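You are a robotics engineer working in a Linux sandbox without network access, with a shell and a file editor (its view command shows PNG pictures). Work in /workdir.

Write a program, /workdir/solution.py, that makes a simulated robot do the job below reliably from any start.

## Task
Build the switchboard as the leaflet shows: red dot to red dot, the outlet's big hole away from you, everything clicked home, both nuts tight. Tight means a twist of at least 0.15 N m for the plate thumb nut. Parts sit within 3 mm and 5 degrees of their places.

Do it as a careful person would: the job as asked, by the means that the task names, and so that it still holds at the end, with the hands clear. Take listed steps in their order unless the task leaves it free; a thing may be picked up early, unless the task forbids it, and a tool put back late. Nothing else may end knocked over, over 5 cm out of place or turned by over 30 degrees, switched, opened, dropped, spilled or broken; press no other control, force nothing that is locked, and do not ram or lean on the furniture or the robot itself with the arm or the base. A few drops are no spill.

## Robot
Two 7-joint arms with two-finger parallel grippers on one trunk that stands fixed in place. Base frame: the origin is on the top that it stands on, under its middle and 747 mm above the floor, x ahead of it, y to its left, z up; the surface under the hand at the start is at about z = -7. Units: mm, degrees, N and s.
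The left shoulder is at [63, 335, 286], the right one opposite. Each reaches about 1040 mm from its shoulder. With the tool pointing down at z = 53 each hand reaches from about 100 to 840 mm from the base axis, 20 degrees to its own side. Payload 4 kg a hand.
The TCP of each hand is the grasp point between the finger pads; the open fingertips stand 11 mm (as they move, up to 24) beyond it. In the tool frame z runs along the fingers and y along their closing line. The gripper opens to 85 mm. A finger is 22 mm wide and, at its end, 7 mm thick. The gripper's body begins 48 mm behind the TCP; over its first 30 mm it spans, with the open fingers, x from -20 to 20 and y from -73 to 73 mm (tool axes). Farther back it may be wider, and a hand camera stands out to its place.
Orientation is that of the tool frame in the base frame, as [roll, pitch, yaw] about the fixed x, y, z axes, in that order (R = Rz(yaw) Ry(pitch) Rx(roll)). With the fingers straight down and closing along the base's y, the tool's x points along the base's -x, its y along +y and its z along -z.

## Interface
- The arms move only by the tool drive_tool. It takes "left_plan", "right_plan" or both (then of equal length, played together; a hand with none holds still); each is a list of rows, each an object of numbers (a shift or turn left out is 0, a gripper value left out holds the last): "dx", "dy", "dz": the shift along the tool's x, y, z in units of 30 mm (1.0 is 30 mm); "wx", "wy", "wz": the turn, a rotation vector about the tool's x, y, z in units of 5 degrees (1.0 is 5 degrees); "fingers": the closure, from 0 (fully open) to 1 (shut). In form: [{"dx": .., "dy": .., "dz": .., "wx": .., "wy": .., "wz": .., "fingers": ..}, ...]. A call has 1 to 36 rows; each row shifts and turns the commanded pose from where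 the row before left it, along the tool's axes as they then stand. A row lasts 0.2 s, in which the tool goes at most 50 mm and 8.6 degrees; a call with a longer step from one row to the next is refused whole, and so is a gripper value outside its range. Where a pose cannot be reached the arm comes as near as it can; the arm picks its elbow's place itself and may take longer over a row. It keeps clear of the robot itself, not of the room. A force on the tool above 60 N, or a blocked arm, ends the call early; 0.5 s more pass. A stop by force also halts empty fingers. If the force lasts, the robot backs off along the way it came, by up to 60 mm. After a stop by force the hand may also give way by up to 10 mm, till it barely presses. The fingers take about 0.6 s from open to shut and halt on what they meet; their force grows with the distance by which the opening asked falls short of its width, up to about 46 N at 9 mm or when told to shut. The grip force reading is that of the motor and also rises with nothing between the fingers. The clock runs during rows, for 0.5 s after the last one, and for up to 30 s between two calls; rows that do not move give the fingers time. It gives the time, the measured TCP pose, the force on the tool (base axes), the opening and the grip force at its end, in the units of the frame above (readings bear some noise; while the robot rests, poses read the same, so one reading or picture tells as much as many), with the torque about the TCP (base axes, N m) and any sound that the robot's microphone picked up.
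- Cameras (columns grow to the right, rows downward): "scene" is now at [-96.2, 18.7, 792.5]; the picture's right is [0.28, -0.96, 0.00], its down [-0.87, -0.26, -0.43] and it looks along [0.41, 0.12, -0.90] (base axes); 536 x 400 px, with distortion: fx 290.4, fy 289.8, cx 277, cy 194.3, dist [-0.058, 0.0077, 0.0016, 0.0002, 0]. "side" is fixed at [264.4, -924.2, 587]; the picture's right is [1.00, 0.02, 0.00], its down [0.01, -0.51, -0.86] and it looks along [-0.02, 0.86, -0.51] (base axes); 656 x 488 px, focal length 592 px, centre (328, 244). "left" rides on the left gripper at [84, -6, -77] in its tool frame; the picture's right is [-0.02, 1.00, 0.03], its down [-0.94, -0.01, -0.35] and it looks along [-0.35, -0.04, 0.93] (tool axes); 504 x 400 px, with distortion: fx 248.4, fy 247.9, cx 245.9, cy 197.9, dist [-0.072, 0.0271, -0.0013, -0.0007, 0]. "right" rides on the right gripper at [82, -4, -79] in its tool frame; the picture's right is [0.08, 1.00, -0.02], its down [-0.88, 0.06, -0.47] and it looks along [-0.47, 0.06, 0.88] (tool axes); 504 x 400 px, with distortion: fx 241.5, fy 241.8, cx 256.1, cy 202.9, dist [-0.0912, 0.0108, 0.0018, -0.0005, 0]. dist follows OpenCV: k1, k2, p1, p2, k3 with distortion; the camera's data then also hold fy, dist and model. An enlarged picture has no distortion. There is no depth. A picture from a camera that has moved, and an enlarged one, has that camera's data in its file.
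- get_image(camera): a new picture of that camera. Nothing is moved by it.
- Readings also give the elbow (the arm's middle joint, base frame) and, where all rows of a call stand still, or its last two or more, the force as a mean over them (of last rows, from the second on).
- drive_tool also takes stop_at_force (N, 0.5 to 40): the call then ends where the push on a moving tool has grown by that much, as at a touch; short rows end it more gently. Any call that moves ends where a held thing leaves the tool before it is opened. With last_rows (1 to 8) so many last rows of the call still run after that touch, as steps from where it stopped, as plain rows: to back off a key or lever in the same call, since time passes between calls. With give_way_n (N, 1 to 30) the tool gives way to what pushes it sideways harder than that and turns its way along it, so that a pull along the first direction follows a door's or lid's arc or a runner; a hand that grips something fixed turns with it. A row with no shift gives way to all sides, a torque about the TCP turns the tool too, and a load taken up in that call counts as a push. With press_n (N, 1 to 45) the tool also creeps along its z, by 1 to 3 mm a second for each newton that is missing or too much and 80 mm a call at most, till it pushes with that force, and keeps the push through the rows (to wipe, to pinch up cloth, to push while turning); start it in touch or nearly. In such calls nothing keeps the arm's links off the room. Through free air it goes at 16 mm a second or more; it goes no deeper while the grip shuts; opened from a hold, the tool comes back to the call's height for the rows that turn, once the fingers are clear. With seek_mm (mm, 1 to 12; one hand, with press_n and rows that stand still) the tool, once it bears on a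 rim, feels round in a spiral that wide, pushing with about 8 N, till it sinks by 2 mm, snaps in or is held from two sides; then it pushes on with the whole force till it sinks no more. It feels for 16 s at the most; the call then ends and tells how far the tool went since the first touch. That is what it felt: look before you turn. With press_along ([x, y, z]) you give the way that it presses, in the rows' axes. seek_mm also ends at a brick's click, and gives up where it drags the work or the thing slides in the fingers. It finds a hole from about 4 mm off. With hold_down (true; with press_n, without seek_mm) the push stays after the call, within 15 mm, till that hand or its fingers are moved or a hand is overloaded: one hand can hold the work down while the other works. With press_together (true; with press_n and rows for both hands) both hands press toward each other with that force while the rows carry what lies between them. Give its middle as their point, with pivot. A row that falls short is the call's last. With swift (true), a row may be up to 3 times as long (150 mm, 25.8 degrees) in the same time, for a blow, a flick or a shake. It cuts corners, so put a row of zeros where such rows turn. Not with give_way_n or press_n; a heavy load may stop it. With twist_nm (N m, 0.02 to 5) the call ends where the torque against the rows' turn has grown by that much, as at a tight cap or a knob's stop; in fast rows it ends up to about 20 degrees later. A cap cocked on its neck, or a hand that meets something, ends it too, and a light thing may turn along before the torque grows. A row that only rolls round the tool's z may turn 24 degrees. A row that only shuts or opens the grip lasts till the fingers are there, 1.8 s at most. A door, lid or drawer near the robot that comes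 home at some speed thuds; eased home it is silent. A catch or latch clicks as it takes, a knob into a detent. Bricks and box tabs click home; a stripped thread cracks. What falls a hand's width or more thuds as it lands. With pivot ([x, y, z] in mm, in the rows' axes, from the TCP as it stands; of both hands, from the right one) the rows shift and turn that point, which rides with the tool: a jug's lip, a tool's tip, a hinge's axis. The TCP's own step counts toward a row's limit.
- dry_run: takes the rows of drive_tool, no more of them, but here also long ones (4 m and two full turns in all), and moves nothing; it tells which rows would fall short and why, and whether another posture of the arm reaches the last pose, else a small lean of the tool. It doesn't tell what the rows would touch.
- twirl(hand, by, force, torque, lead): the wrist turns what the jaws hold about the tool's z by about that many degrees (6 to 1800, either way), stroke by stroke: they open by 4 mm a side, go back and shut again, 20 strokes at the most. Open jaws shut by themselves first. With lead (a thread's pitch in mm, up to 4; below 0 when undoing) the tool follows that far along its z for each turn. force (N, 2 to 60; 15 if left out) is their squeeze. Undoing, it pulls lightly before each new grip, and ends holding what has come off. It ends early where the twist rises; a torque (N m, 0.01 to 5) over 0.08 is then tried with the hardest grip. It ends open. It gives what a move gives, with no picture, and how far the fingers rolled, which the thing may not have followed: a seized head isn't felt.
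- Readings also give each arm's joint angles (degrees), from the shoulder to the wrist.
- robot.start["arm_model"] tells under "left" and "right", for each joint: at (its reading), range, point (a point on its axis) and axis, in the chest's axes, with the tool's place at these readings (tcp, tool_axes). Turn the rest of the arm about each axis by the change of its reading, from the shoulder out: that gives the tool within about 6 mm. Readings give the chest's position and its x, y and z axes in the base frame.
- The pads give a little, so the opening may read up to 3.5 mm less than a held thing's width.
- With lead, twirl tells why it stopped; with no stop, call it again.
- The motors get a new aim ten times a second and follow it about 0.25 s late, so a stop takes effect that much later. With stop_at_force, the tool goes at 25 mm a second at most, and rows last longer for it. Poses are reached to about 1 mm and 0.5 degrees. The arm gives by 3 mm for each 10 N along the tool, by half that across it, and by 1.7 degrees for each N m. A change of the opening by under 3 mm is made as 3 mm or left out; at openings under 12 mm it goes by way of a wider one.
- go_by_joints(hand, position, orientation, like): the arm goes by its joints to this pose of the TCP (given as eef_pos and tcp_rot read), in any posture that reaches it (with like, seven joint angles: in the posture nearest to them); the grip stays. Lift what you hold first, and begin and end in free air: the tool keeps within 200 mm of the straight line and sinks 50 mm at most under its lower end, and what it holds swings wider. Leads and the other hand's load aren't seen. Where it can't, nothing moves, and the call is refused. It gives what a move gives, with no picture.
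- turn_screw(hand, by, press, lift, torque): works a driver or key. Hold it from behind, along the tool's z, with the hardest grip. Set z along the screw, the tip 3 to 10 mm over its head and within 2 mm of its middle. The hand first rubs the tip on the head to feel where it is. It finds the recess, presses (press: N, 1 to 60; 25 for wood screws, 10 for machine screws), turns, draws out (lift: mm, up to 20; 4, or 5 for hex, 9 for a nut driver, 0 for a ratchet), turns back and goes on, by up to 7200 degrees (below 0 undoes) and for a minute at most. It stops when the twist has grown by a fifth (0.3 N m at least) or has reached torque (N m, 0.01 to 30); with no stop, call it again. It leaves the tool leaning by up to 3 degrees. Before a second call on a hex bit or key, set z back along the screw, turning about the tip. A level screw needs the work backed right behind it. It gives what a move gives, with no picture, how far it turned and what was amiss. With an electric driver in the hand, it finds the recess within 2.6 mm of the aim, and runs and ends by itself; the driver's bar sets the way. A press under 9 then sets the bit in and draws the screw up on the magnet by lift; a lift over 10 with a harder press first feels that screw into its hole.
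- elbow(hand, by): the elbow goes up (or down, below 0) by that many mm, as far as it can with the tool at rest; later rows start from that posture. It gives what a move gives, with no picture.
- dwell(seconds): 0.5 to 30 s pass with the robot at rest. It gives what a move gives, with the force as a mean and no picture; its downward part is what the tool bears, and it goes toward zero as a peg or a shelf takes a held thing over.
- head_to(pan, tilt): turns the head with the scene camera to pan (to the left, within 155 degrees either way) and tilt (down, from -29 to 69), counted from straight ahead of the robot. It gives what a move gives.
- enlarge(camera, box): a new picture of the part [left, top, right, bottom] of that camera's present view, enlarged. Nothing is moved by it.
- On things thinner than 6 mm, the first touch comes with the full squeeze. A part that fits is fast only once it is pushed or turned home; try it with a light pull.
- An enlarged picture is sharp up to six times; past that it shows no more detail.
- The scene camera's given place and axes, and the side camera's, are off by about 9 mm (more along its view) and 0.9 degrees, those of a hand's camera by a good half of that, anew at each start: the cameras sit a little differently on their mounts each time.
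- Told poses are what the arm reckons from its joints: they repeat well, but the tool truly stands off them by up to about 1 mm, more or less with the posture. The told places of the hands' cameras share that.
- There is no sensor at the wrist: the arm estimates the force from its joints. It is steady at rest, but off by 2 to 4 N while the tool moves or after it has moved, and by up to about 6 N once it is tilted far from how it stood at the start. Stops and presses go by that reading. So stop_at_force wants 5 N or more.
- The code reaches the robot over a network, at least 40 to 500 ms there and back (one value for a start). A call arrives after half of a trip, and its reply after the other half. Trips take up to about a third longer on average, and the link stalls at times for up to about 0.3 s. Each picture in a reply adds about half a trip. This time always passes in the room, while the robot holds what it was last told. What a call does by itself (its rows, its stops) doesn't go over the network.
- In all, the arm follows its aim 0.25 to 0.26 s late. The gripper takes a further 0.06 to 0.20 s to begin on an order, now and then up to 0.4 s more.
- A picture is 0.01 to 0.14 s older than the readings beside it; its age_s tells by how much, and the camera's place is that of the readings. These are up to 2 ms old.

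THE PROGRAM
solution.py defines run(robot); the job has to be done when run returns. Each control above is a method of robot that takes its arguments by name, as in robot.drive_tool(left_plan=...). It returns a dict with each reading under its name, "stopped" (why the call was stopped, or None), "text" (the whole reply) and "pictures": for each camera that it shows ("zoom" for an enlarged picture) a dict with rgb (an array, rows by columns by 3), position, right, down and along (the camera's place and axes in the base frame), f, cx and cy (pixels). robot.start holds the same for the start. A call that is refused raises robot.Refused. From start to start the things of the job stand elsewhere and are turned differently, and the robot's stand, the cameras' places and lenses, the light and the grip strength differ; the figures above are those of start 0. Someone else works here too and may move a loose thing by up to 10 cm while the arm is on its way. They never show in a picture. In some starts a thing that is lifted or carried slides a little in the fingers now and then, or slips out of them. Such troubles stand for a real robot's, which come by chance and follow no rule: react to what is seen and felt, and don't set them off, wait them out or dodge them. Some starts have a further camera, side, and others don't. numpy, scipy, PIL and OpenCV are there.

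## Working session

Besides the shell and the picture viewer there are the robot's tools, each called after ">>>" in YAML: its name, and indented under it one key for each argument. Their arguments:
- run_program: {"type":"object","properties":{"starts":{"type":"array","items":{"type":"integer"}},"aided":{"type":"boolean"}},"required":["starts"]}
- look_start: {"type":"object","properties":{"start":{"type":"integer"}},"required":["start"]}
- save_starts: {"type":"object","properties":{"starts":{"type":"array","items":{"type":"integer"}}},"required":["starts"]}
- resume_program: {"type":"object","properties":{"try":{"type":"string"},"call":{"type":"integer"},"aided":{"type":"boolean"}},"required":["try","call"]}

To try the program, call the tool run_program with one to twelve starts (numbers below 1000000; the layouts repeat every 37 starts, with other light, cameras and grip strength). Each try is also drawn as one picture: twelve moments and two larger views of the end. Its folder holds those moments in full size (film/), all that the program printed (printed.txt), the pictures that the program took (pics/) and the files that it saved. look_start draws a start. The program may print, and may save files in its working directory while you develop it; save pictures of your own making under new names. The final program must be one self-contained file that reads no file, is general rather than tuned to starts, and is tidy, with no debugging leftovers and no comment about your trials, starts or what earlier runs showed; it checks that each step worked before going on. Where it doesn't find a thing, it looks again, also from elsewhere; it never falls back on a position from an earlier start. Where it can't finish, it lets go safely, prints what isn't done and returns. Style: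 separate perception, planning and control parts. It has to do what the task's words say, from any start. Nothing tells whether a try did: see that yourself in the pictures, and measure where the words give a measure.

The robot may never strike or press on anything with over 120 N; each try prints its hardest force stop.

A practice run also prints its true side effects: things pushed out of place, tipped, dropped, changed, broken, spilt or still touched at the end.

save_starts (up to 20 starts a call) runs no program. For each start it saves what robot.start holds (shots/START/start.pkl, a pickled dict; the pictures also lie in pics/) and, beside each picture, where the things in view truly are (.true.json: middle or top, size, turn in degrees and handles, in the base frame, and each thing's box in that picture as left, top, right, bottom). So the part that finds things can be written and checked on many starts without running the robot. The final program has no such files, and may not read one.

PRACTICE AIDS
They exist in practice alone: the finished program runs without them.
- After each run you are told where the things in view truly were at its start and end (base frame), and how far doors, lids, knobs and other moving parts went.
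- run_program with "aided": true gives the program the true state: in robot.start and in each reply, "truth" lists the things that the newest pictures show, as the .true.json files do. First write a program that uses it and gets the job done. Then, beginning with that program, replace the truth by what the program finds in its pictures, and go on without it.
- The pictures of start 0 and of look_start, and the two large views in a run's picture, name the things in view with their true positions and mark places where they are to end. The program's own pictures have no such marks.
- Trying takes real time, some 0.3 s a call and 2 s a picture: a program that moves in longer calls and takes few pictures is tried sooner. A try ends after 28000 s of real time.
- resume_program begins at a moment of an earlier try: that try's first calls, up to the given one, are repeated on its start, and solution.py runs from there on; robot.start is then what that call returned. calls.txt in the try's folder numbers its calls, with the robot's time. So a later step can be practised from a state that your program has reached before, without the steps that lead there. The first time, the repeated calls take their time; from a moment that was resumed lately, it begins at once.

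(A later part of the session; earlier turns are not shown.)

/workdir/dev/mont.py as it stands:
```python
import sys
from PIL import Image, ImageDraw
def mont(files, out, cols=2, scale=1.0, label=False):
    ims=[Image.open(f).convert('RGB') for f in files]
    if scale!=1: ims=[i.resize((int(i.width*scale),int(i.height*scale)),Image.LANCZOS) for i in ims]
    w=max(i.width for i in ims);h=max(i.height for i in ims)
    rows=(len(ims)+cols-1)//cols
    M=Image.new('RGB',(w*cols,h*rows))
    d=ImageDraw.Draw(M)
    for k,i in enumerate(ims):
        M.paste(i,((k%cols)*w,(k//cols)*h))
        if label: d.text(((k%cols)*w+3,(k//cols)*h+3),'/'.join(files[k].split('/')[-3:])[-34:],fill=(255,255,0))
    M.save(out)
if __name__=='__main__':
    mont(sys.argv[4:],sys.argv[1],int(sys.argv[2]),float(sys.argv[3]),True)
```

View /workdir/tmp/m.png

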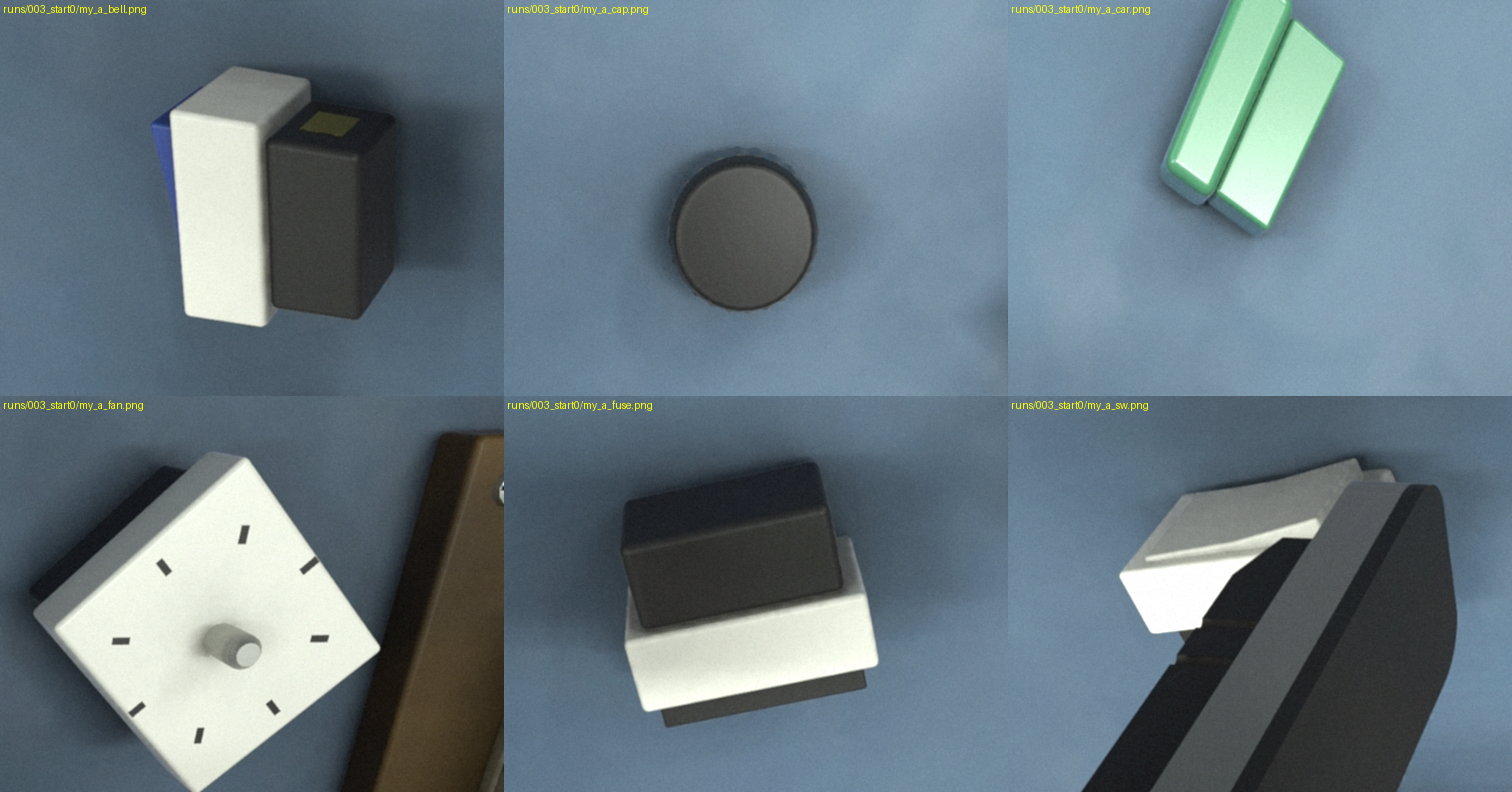

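View /workdir/tmp/m2.png

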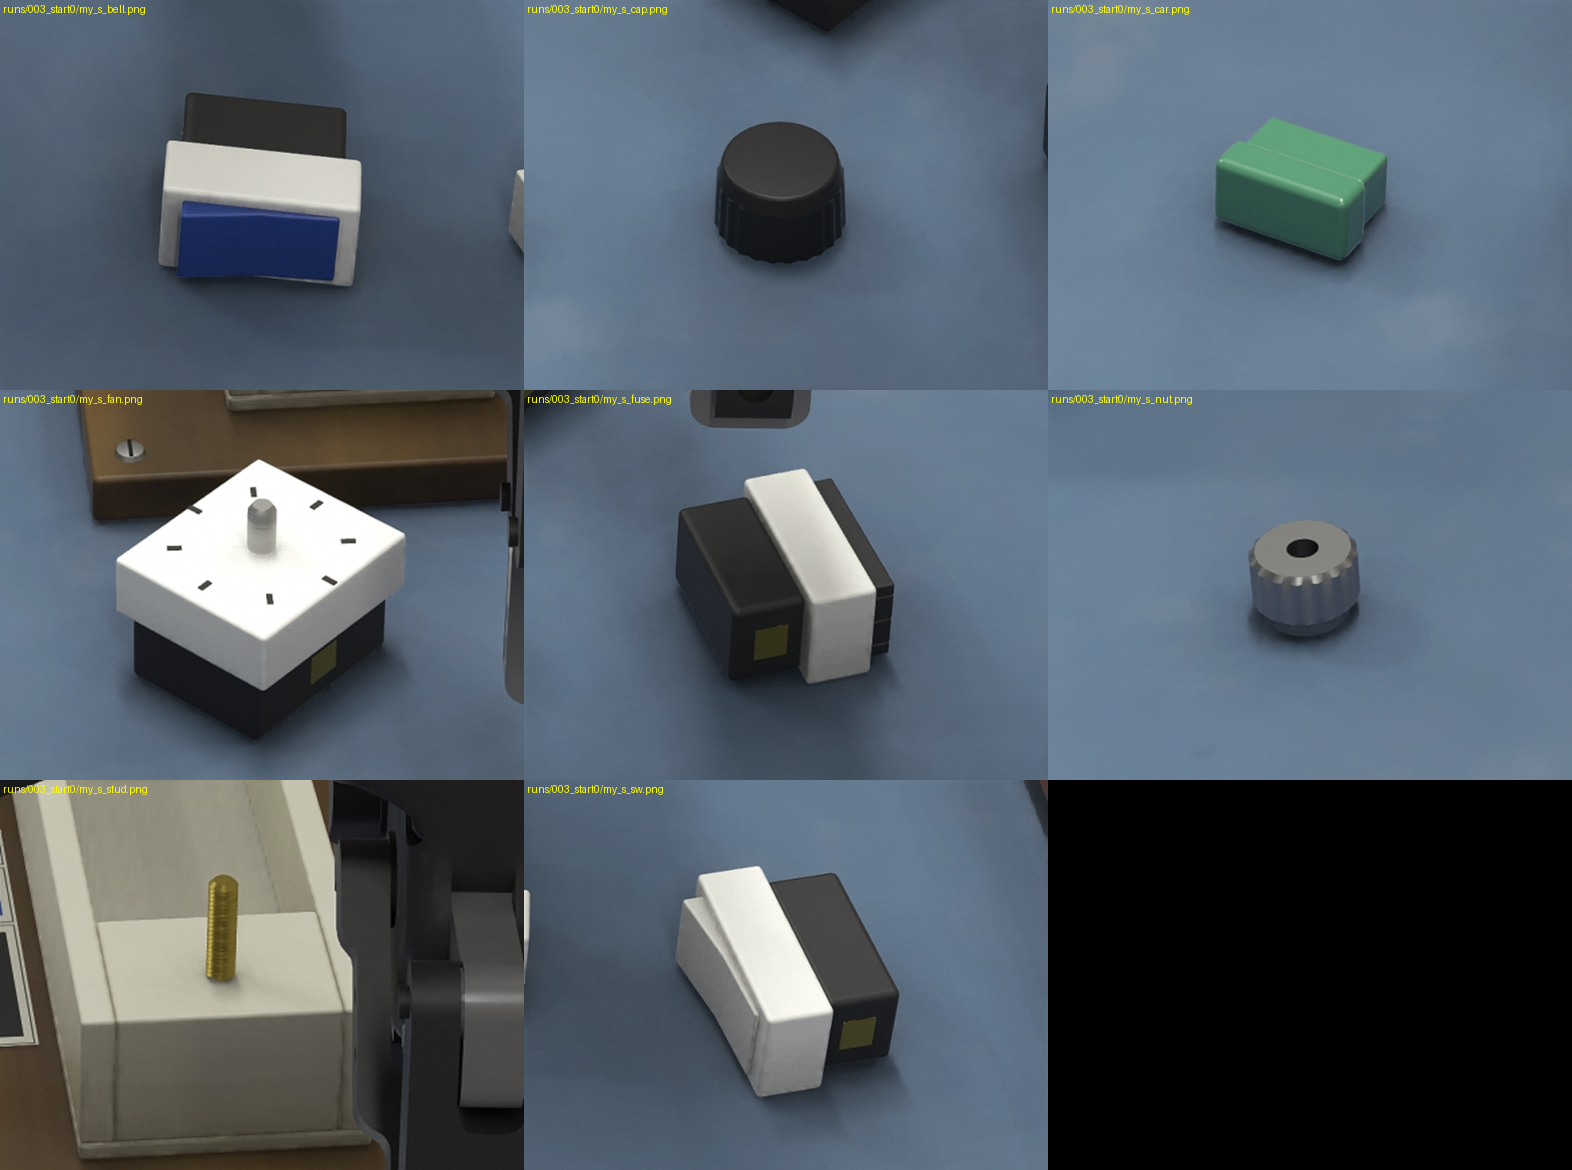

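```bash
cd /workdir
cat > dev/base0.py << 'EOF'
import numpy as np, pickle, time, os, sys
from PIL import Image
from scipy.spatial.transform import Rotation as Rot
def Rz(a): return Rot.from_euler('z',a,degrees=True).as_matrix()
def Ry(a): return Rot.from_euler('y',a,degrees=True).as_matrix()
def Rx(a): return Rot.from_euler('x',a,degrees=True).as_matrix()
DOWN=np.diag([-1.,1,-1])
class Bot:
    def __init__(s,robot):
        s.r=robot; s.last=dict(robot.start); s.log=[]; s.cam={}
        for c in ('left','right','scene','side'):
            pic=robot.start['pictures'].get(c) or robot.get_image(camera=c)['pictures'][c]
            s.cam[c]=dict(pic)
            Rc=np.array([pic['right'],pic['down'],pic['along']]).T;pc=np.array(pic['position'])
            if c in('left','right'):
                p,R=s.pose(c); Rc=R.T@Rc; pc=R.T@(pc-p)
            s.cam[c].update(Rc=Rc,pc=pc)
    def upd(s,r):
        s.last.update(r); return r
    def pose(s,h):
        return np.array(s.last[h+'_eef_pos'],float), Rot.from_euler('xyz',s.last[h+'_tcp_rot'],degrees=True).as_matrix()
    def rows(s,p0,R0,p1,R1,step=45,ang=8,n=None):
        p1=np.array(p1,float)
        w=Rot.from_matrix(R0.T@R1).as_rotvec(degrees=True)
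        n=n or max(1,int(np.ceil(max(np.linalg.norm(p1-p0)/step,np.linalg.norm(w)/ang))))
        out=[];R=R0
        for i in range(n):
            d=R.T@(p1-p0)/n/30
            out.append(dict(dx=d[0],dy=d[1],dz=d[2],wx=w[0]/n/5,wy=w[1]/n/5,wz=w[2]/n/5))
            R=R@Rot.from_rotvec(w/n,degrees=True).as_matrix()
        return [{k:float(v) for k,v in r.items()} for r in out]
    def move(s,h,p,R=None,step=45,ang=8,settle=1,**kw):
        p0,R0=s.pose(h)
        rows=s.rows(p0,R0,p,R0 if R is None else R,step,ang)+[dict(dx=0.0)]*settle
        for i in range(0,len(rows),36):
            r=s.upd(s.r.drive_tool(**{h+'_plan':rows[i:i+36]},**kw))
            if r['stopped']: print('STOPPED',r['stopped']);break
        return r
    def grip(s,h,v):
        return s.upd(s.r.drive_tool(**{h+'_plan':[dict(fingers=float(v)),dict(dx=0.0)]}))
    def show(s,h,tag=''):
        l=s.last
        extra={k:v for k,v in l.items() if k in l['text'] and not k.startswith(('left_','right_','chest','head','time','left j','right j'))}
        print(tag,l['time'],l[h+'_eef_pos'],l[h+'_tcp_rot'],'F',l[h+'_ft_force'],'M',l[h+'_moment'],'w',l[h+'_width'],l[h+'_finger_force'],l[h+'_joint angles'],l['stopped'],extra)
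    def zoom(s,cam,P,mm,name=None):
        pic=s.cam[cam];Rc,pc=pic['Rc'],pic['pc']
        if cam in('left','right'):
            p,R=s.pose(cam);Rc=R@Rc;pc=p+R@pc
        x,y,z=Rc.T@(np.array(P,float)-pc);x/=z;y/=z
        k=pic.get('dist',[0]*5);r2=x*x+y*y;g=1+k[0]*r2+k[1]*r2*r2
        u=pic['cx']+pic['f']*x*g;v=pic['cy']+pic['f']*y*g
        H,W=pic['rgb'].shape[:2]
        hw=min(W/2,pic['f']*mm/z/2);hh=hw*H/W
        u=np.clip(u,hw,W-hw);v=np.clip(v,hh,H-hh)
        return s.box(cam,[int(u-hw),int(v-hh),int(u+hw),int(v+hh)],name)
    def box(s,cam,box,name):
        r=s.r.enlarge(camera=cam,box=box) if box else s.r.get_image(camera=cam)
        z=r['pictures']['zoom' if box else cam]
        if name: Image.fromarray(z['rgb']).save(f'my_{name}.png')
        s.log.append(dict(name=name,cam=cam,box=box,pic={k:v for k,v in z.items() if k!='rgb'},state={k:v for k,v in s.last.items() if k not in('pictures','text','arm_model','truth')},truth=r.get('truth')))
        return r
    def save(s):
        pickle.dump(s.log,open('log.pkl','wb'))
EOF
cat dev/base0.py - > solution.py << 'EOF'
def run(robot):
    b=Bot(robot)
    # gripper geometry
    b.move('right',[330,-560,300],DOWN); b.show('right')
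    b.zoom('side',[330,-560,420],420,'g_a')
    b.move('right',[330,-560,300],Rx(35)@DOWN); b.show('right')
    b.move('right',[330,-560,300],Rx(-30)@DOWN); b.show('right')
    b.zoom('side',[310,-510,390],420,'g_b')
    b.move('right',[330,-560,300],Rx(-30)@Rz(-90)@DOWN); b.show('right')
    b.zoom('side',[330,-510,390],420,'g_c')
    for v in (0.0,0.25,0.5,0.75,1.0):
        b.grip('right',v); b.show('right',v)
        b.zoom('side',[330,-550,320],200,'g_d%d'%(v*100))
        b.box('right',[60,150,440,400],'f_r%d'%(v*100))
    b.grip('right',0)
    b.move('right',[330,-400,200],DOWN)
    for h in ('right','left'):
        b.zoom(h,b.pose(h)[0]+b.pose(h)[1]@[0,46,-5],60,'tip_p_'+h)
        b.zoom(h,b.pose(h)[0]+b.pose(h)[1]@[0,-46,-5],60,'tip_m_'+h)
        b.box(h,[0,0,504,400],'full_'+h)
        b.box(h,None,'raw_'+h)
    # leaflet
    b.move('right',[480,-20,230],Ry(-50)@DOWN); b.show('right')
    b.box('right',None,'leaf_raw')
    for i in range(3):
        for j in range(3):
            b.box('right',[70+i*120,j*95,70+i*120+126,j*95+100],f'leaf_{i}{j}')
    b.save()
EOF
```

```text
(no output)
```

>>> run_program:
  starts: [0]
  aided: true

```text
start 0: the program ran to its end; ended at 40 s after 43 calls; force stops 0; side effects: none; picture: runs/004_start0/film.png
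truly, at the start (base frame, mm): module grid middle [398.0, 291.0, 7.0], turned -84.0 degrees; face plate middle [507.0, -232.0, 3.0], turned -86.0 degrees; fuse module middle [347.0, -274.0, 5.0], turned -163.0 degrees; indicator module middle [8.0, 158.0, 5.0], turned 34.0 degrees; outlet module middle [194.0, 594.0, 8.0], turned 123.0 degrees; switch module middle [258.0, 395.0, 5.0], turned 170.0 degrees; switch module middle [295.0, 465.0, 5.0], turned 169.0 degrees; switch module middle [164.0, 242.0, 5.0], turned -48.0 degrees; switch module middle [121.0, 524.0, 5.0], turned 70.0 degrees; switch module middle [418.0, -401.0, 5.0], turned 13.0 degrees; bell push module middle [345.0, -388.0, 5.0], turned 84.0 degrees; fan regulator module middle [280.0, -197.0, 14.0], turned 50.0 degrees; fuse carrier middle [194.0, -285.0, 0.0], turned 66.0 degrees; regulator cap middle [269.0, -283.0, 1.0], turned 23.0 degrees; plate thumb nut middle [211.0, 310.0, 1.0], turned 32.0 degrees; plate thumb nut middle [125.0, -137.0, 1.0], turned -67.0 degrees
truly, at the end (base frame, mm): module grid middle [398.0, 291.0, 7.0], turned -84.0 degrees; face plate middle [507.0, -232.0, 3.0], turned -86.0 degrees; fuse module middle [347.0, -274.0, 5.0], turned -163.0 degrees; indicator module middle [8.0, 158.0, 5.0], turned 34.0 degrees; outlet module middle [194.0, 594.0, 8.0], turned 123.0 degrees; switch module middle [258.0, 395.0, 5.0], turned 170.0 degrees; switch module middle [295.0, 465.0, 5.0], turned 169.0 degrees; switch module middle [164.0, 242.0, 5.0], turned -48.0 degrees; switch module middle [121.0, 524.0, 5.0], turned 70.0 degrees; switch module middle [418.0, -401.0, 5.0], turned 13.0 degrees; bell push module middle [345.0, -388.0, 5.0], turned 84.0 degrees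; fan regulator module middle [280.0, -197.0, 14.0], turned 50.0 degrees; fuse carrier middle [194.0, -285.0, 0.0], turned 66.0 degrees; regulator cap middle [269.0, -283.0, 1.0], turned 23.0 degrees; plate thumb nut middle [211.0, 310.0, 1.0], turned 32.0 degrees; plate thumb nut middle [125.0, -137.0, 1.0], turned -67.0 degrees
 2.9 [329.5, -559.9, 299.8] [179.8, 0.1, 179.9] F [0.5, 0.8, -0.6] M [-0.12, 0.09, 0.0] w 85.3 0.0 [-96.9, 39.7, -97.8, 98.4, 39.1, 88.4, 175.4] None {}
 5.3 [330.5, -560.5, 299.9] [145.4, 0.0, 180.0] F [-2.8, 0.6, -2.3] M [0.12, -0.24, -0.11] w 85.3 0.0 [-92.5, 65.7, -103.1, 81.0, 31.1, 105.8, 175.4] None {}
 8.1 [329.0, -559.6, 300.4] [-150.1, -0.1, -179.9] F [0.5, -0.5, 0.4] M [-0.09, 0.04, 0.08] w 85.3 0.1 [-86.8, 31.5, -101.8, 114.8, 58.5, 89.3, 150.1] None {}
 11.9 [331.0, -559.3, 300.6] [-179.8, 29.9, 89.9] F [-0.2, 0.0, 1.8] M [0.13, 0.0, -0.09] w 85.3 0.1 [-91.8, 12.1, -86.3, 114.4, 45.6, 69.1, 77.1] None {}
0.0 13.4 [331.0, -559.3, 300.4] [-179.8, 29.9, 90.0] F [-0.2, -0.1, 1.8] M [0.15, 0.02, -0.11] w 85.3 0.0 [-91.9, 12.1, -86.3, 114.4, 45.6, 69.1, 77.1] None {}
0.25 15.7 [331.0, -559.3, 300.4] [-179.8, 29.9, 90.0] F [-0.2, -0.1, 1.8] M [0.16, 0.02, -0.11] w 64.4 0.0 [-91.9, 12.1, -86.3, 114.4, 45.6, 69.0, 77.1] None {}
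0.5 18.1 [331.0, -559.3, 300.4] [-179.8, 29.9, 90.0] F [-0.2, -0.1, 1.9] M [0.15, 0.02, -0.12] w 42.3 0.0 [-91.9, 12.1, -86.3, 114.4, 45.6, 69.1, 77.1] None {}
0.75 20.4 [330.9, -559.3, 300.3] [-179.8, 29.9, 90.0] F [-0.2, -0.1, 1.9] M [0.17, 0.03, -0.09] w 21.2 0.1 [-91.9, 12.1, -86.3, 114.4, 45.6, 69.0, 77.1] None {}
1.0 22.8 [331.0, -559.3, 300.3] [-179.8, 29.9, 90.0] F [-0.2, -0.1, 1.9] M [0.17, 0.01, -0.12] w 0.0 34.3 [-91.8, 12.1, -86.3, 114.5, 45.6, 69.0, 77.1] None {}
 35.4 [479.7, -20.5, 231.1] [179.8, 50.0, 179.5] F [2.0, -0.1, 0.2] M [0.12, 0.11, 0.24] w 84.7 0.1 [21.0, 34.4, -54.8, 117.0, 92.1, 69.8, 51.8] None {}
```

```bash
cd /workdir && R=runs/004_start0; python3 dev/mont.py tmp/m.png 2 1.0 $R/my_g_b.png $R/my_g_c.png $R/my_g_d0.png $R/my_g_d50.png $R/my_tip_p_right.png $R/my_tip_m_left.png; python3 dev/mont.py tmp/m2.png 4 0.75 $R/my_leaf_*.png $R/my_f_r50.png $R/my_f_r100.png
```

```text
(no output)
```

View /workdir/tmp/m.png

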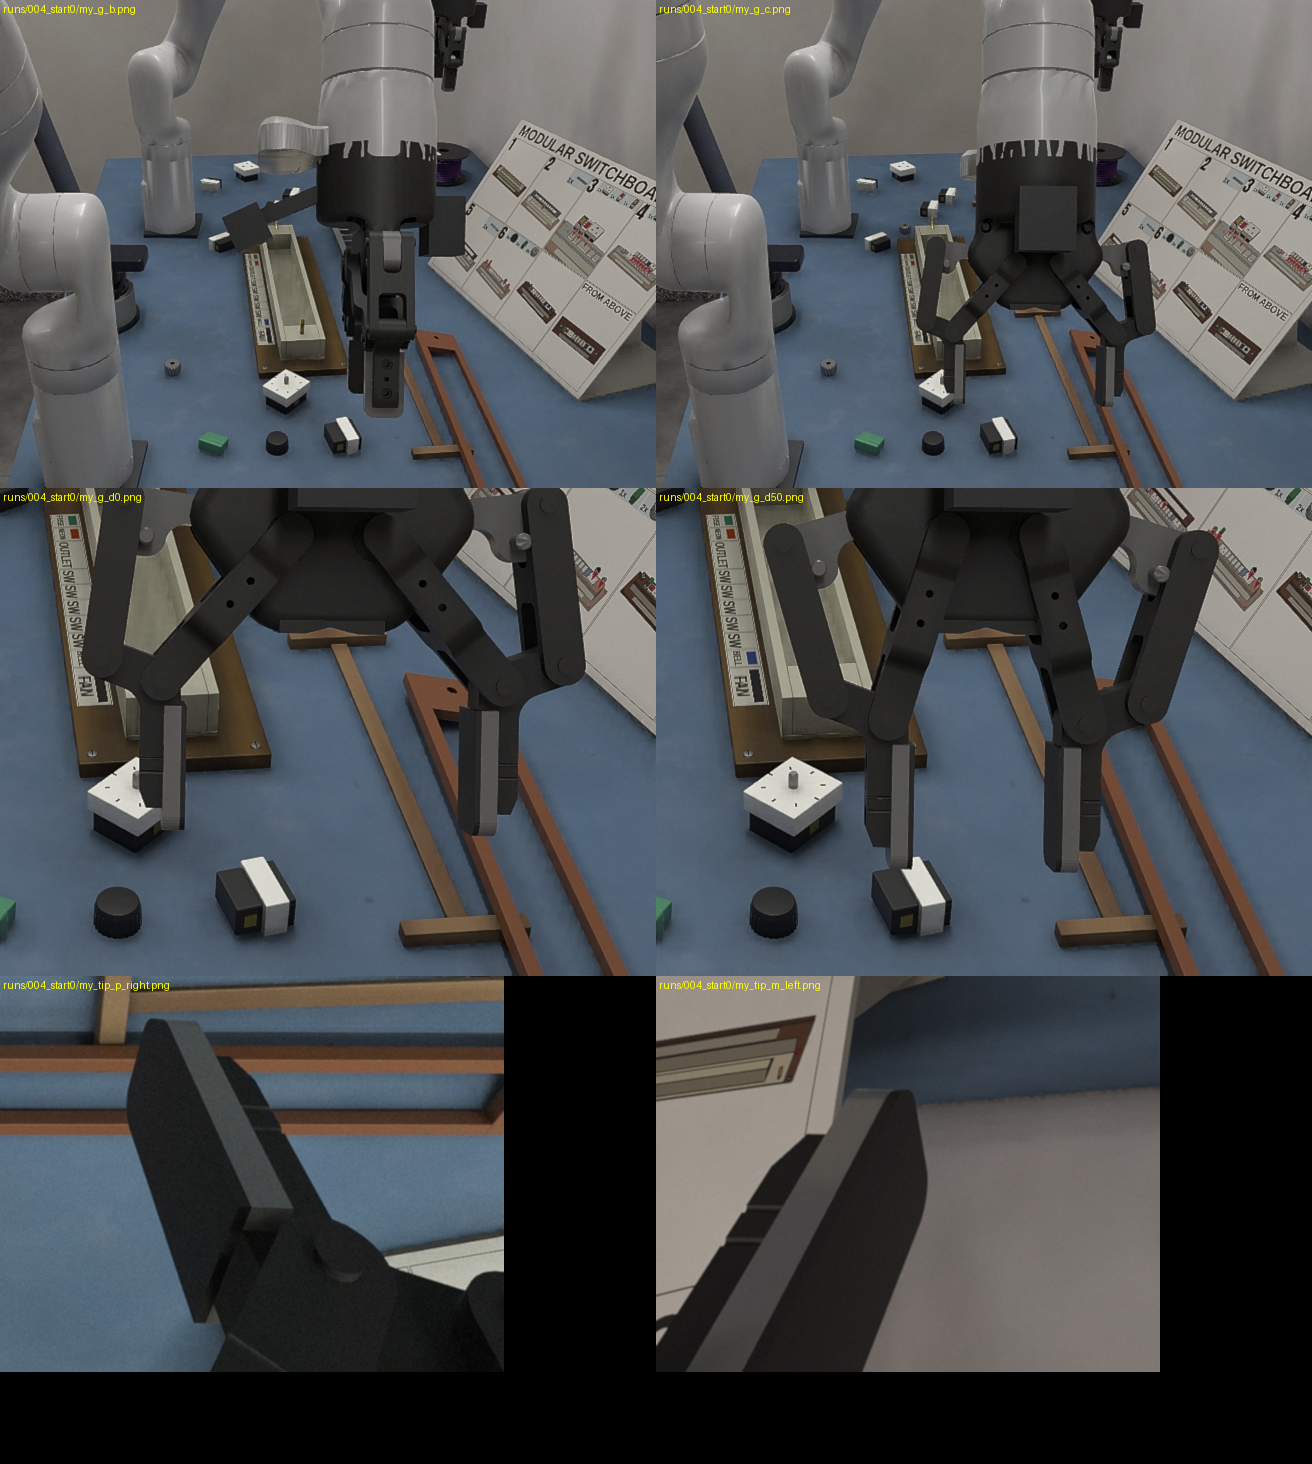

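View /workdir/tmp/m2.png

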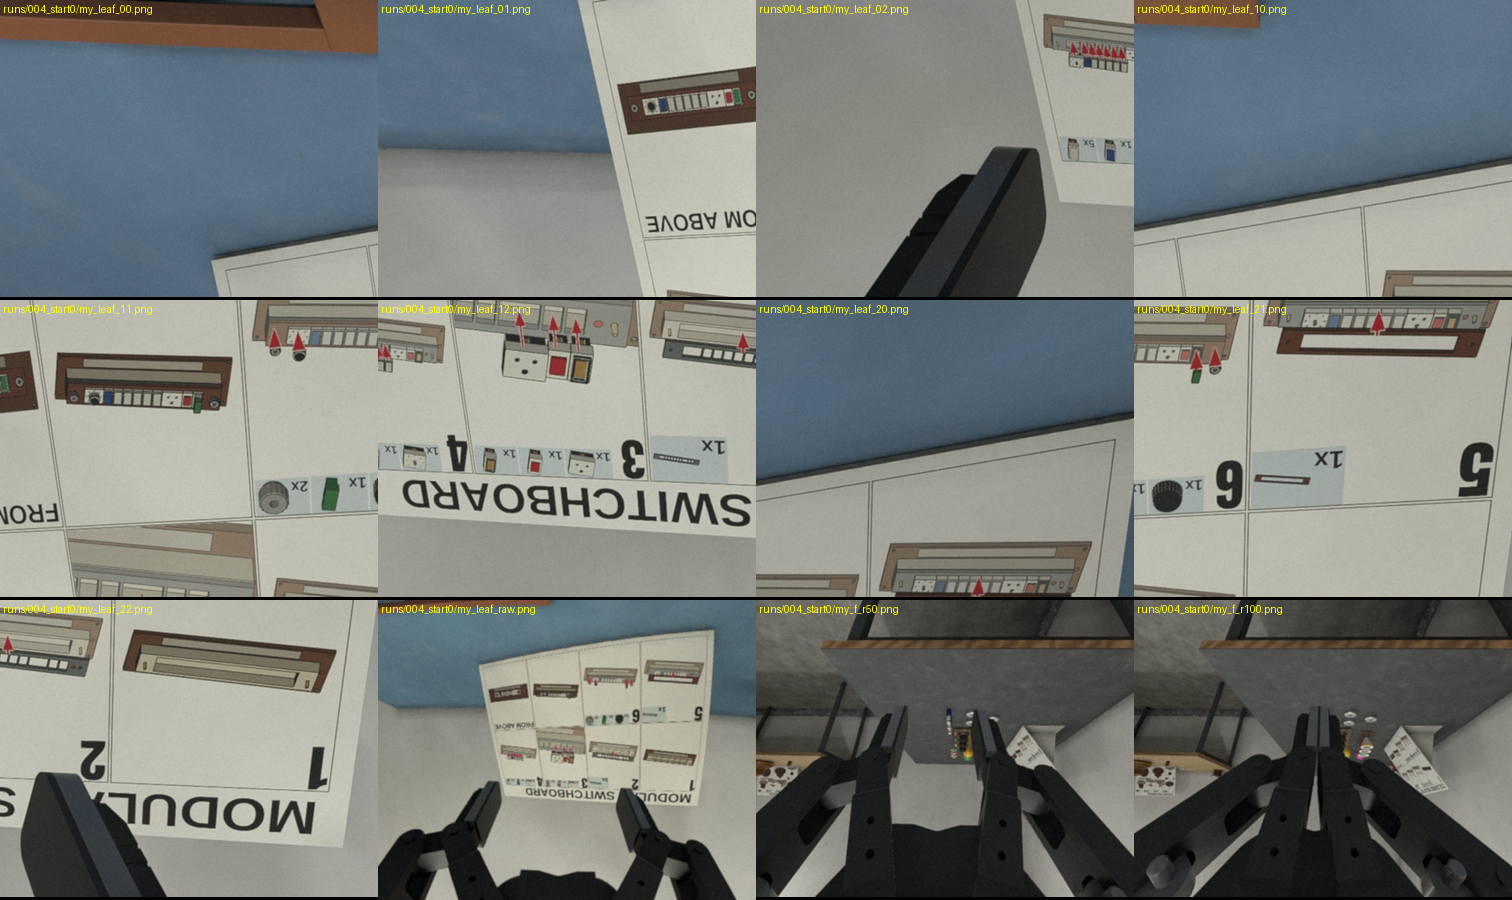

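```bash
cd /workdir && cat runs/003_start0/calls.txt | tail -5; cat > dev/t1.py << 'EOF'
import pickle,numpy as np,cv2
from scipy.spatial.transform import Rotation as Rot
np.set_printoptions(precision=2,suppress=True,linewidth=200)
L=pickle.load(open('runs/004_start0/log.pkl','rb'))
for l in L:
    if l['name'].startswith(('full','raw','tip')): print(l['name'],l['box'],{k:v for k,v in l['pic'].items() if k in('f','cx','cy','fy','age_s')},cv2.imread('runs/004_start0/my_'+l['name']+'.png').shape)
def proj(pic,P):
    d=P-pic['position'];z=d@pic['along'];x=d@pic['right']/z;y=d@pic['down']/z
    k=pic.get('dist',[0]*5);r2=x*x+y*y;g=1+k[0]*r2+k[1]*r2*r2
    return np.stack([pic['cx']+pic['f']*(x*g+2*k[2]*x*y+k[3]*(r2+2*x*x)),pic['cy']+pic.get('fy',pic['f'])*(y*g+k[2]*(r2+2*y*y)+2*k[3]*x*y)],-1)
out=[]
for s in range(20):
    S=pickle.load(open(f'shots/{s}/start.pkl','rb'))
    t=f'{s} '
    for h in ('left','right'):
        pic=S['pictures'][h];R=Rot.from_euler('xyz',S[h+'_tcp_rot'],degrees=True).as_matrix();p=np.array(S[h+'_eef_pos'])
        t+=f"{R.T@(pic['position']-p)} {R.T@pic['along']} f{pic['f']:.0f} {pic['rgb'].shape[:2]} "
    sc=S['pictures']['scene']
    print(t,sc['position'],sc['f'],sc['rgb'].shape[:2],S['head pan, tilt'])
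    if s<4: print('     ',S['left_eef_pos'],S['right_eef_pos'],S['arm_model']['left']['point'][0],S['chest position'])
    X,Y=np.meshgrid(np.arange(900,-300,-3.),np.arange(1100,-1100,-3.),indexing='ij')
    uv=proj(sc,np.stack([X,Y,0*X-5],-1)).astype(np.float32)
    o=cv2.remap(sc['rgb'],uv[...,0],uv[...,1],cv2.INTER_LINEAR)[...,::-1].copy()
    for k in range(-1000,1001,200): cv2.line(o,(int((1100-k)/3),0),(int((1100-k)/3),8),(0,255,255)); cv2.putText(o,str(k),(int((1100-k)/3)-12,20),0,0.35,(0,255,255))
    for k in range(-200,900,200): cv2.line(o,(0,int((900-k)/3)),(8,int((900-k)/3)),(0,255,255)); cv2.putText(o,str(k),(10,int((900-k)/3)+4),0,0.35,(0,255,255))
    out.append(o)
cv2.imwrite('tmp/m.png',np.vstack([np.hstack([out[a],out[b]]) for a,b in [(0,2),(4,8),(11,18)]]))
EOF
python3 dev/t1.py
```

```text
29 12.9 s enlarge
30 13.4 s dry_run
31 17.0 s go_by_joints
32 18.2 s dwell
33 19.6 s head_to
tip_p_right [281, 238, 417, 346] {'f': 804.6, 'cx': -79.2, 'cy': -117.0, 'age_s': 0.022} (396, 504, 3)
tip_m_right [69, 227, 213, 341] {'f': 756.6, 'cx': 639.4, 'cy': -75.4, 'age_s': 0.041} (396, 504, 3)
full_right [0, 0, 504, 400] {'f': 200.3, 'cx': 255.8, 'cy': 203.1, 'age_s': 0.036} (396, 504, 3)
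raw_right None {'f': 241.5, 'cx': 256.1, 'cy': 202.9, 'fy': 241.8, 'age_s': 0.031} (400, 504, 3)
tip_p_left [311, 266, 469, 391] {'f': 727.2, 'cx': -188.6, 'cy': -202.2, 'age_s': 0.054} (396, 504, 3)
tip_m_left [84, 267, 236, 387] {'f': 757.8, 'cx': 526.1, 'cy': -212.8, 'age_s': 0.052} (396, 504, 3)
full_left [0, 0, 504, 400] {'f': 235.0, 'cx': 245.3, 'cy': 194.7, 'age_s': 0.051} (396, 504, 3)
raw_left None {'f': 248.4, 'cx': 245.9, 'cy': 197.9, 'fy': 247.9, 'age_s': 0.026} (400, 504, 3)
0 [ 83.1  -6.8 -76.9] [-0.35 -0.04  0.93] f248 (400, 504) [ 81.93  -4.3  -78.96] [-0.47  0.06  0.88] f242 (400, 504)  [-96.2  18.7 792.5] 290.4 (400, 536) [16.4, 64.7]
      [547.2, 327.1, 283.0] [424.8, -175.8, 321.5] [60.0, 330.0, -128.3] [0.0, 0.1, 285.9]
1 [ 81.8  -3.9 -79.3] [-0.38  0.05  0.92] f286 (400, 504) [ 78.4    2.36 -78.2 ] [-0.39 -0.02  0.92] f264 (400, 504)  [-95.2 -20.6 787.5] 286.6 (400, 536) [-17.6, 65.1]
      [372.2, -56.6, 263.5] [516.4, -566.4, 259.8] [60.0, 330.0, -128.3] [-0.2, -0.1, 285.9]
2 [ 77.7   -2.04 -76.8 ] [-0.44  0.07  0.89] f256 (400, 504) [ 76.1   1.1 -74.8] [-0.38 -0.06  0.92] f240 (400, 504)  [-94.7  26.5 795.9] 283.8 (400, 536) [22.1, 61.9]
      [452.6, 556.9, 266.3] [374.4, 39.7, 306.4] [60.0, 330.0, -128.3] [-0.1, 0.1, 285.8]
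3 [ 78.7  -1.3 -77.9] [-0.41  0.04  0.91] f223 (400, 504) [ 78.84  -1.7  -80.07] [-0.41 -0.03  0.91] f255 (400, 504)  [-92.9  13.1 794.1] 295.8 (400, 536) [11.0, 63.4]
      [417.4, 514.6, 321.0] [374.1, 31.6, 288.3] [60.0, 330.0, -128.3] [0.0, 0.1, 285.7]
4 [ 73.9    0.47 -76.9 ] [-0.42 -0.01  0.91] f265 (400, 504) [ 85.    -4.66 -81.01] [-0.37  0.05  0.93] f285 (400, 504)  [-95.9 -21.5 793.5] 247.2 (400, 536) [-18.6, 63.9]
5 [ 74.9  -2.6 -79.2] [-0.45  0.05  0.89] f273 (400, 504) [ 75.8   3.  -74.9] [-0.4  -0.06  0.91] f289 (400, 504)  [-92.5  -3.1 793.5] 289.0 (400, 536) [-2.7, 64.0]
6 [ 81.56  -6.   -79.44] [-0.42 -0.02  0.91] f255 (400, 504) [ 79.56  -0.9  -81.44] [-0.4   0.06  0.92] f260 (400, 504)  [-95.    0.2 791.4] 301.0 (400, 536) [0.1, 65.7]
7 [ 78.2  -2.  -75.7] [-0.44 -0.07  0.9 ] f251 (400, 504) [ 85.6  -6.4 -80. ] [-0.38 -0.02  0.93] f233 (400, 504)  [-100.2   -9.1  788. ] 226.3 (400, 536) [-8.7, 68.8]
8 [ 78.4   1.5 -78.8] [-0.36 -0.04  0.93] f235 (400, 504) [ 76.26  -3.64 -77.93] [-0.36 -0.04  0.93] f285 (400, 504)  [-98.8 -24.1 792. ] 279.8 (400, 536) [-21.5, 65.2]
9 [ 82.57   4.6  -77.14] [-0.37  0.    0.93] f258 (400, 504) [ 80.9   0.8 -80. ] [-0.37  0.05  0.93] f265 (400, 504)  [-96.3  10.6 791. ] 268.6 (400, 536) [9.4, 66.0]
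10 [ 75.9   -2.43 -78.9 ] [-0.4  -0.02  0.92] f266 (400, 504) [ 86.5   4.  -80.5] [-0.39  0.02  0.92] f225 (400, 504)  [-99.5   1.3 788.1] 276.4 (400, 536) [1.2, 68.8]
11 [ 83.1   -2.24 -77.6 ] [-0.46 -0.04  0.89] f249 (400, 504) [ 84.16   4.45 -75.95] [-0.39 -0.04  0.92] f278 (400, 504)  [-94.    0.8 792.1] 258.5 (400, 536) [0.8, 65.1]
12 [ 82.4    1.66 -75.7 ] [-0.36  0.04  0.93] f244 (400, 504) [ 77.26  -0.1  -80.53] [-0.39 -0.06  0.92] f241 (400, 504)  [-92.9 -24.9 796.9] 257.6 (400, 536) [-20.3, 61.1]
13 [ 82.5   3.7 -78.5] [-0.42  0.04  0.91] f262 (400, 504) [ 85.1   1.4 -78. ] [-0.36 -0.02  0.93] f227 (400, 504)  [-94.8  -4.4 791.6] 306.6 (400, 536) [-3.8, 65.5]
14 [ 77.77   1.03 -76.64] [-0.41 -0.03  0.91] f250 (400, 504) [ 76.8  -4.  -74.3] [-0.47 -0.    0.88] f264 (400, 504)  [-99.5  -3.6 788.1] 305.5 (400, 536) [-3.5, 68.8]
15 [ 83.6  -5.4 -77.6] [-0.42  0.01  0.91] f247 (400, 504) [ 82.48   6.06 -74.34] [-0.5  -0.03  0.86] f286 (400, 504)  [-102.    17.5  788.1] 236.4 (400, 536) [16.8, 68.8]
16 [ 82.    3.6 -79. ] [-0.4  -0.04  0.92] f248 (400, 504) [ 82.17   3.2  -76.54] [-0.47 -0.02  0.88] f278 (400, 504)  [-103.4  -21.4  788.1] 247.3 (400, 536) [-20.8, 68.8]
17 [ 79.39   5.74 -75.5 ] [-0.4   0.03  0.92] f243 (400, 504) [ 78.4   3.1 -74.4] [-0.39 -0.    0.92] f264 (400, 504)  [-87.4  25.2 802.1] 253.6 (400, 536) [19.1, 57.1]
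18 [ 77.54   0.   -79.16] [-0.5   0.03  0.86] f249 (400, 504) [ 74.6  -4.  -76.8] [-0.43  0.03  0.9 ] f240 (400, 504)  [-96.3 -27.4 795. ] 260.6 (400, 536) [-23.3, 62.7]
19 [ 76.9   -1.47 -80.  ] [-0.5   0.02  0.87] f267 (400, 504) [ 80.03  -1.13 -76.76] [-0.42 -0.06  0.91] f236 (400, 504)  [-105.    33.3  789. ] 230.5 (400, 536) [31.2, 66.6]
```

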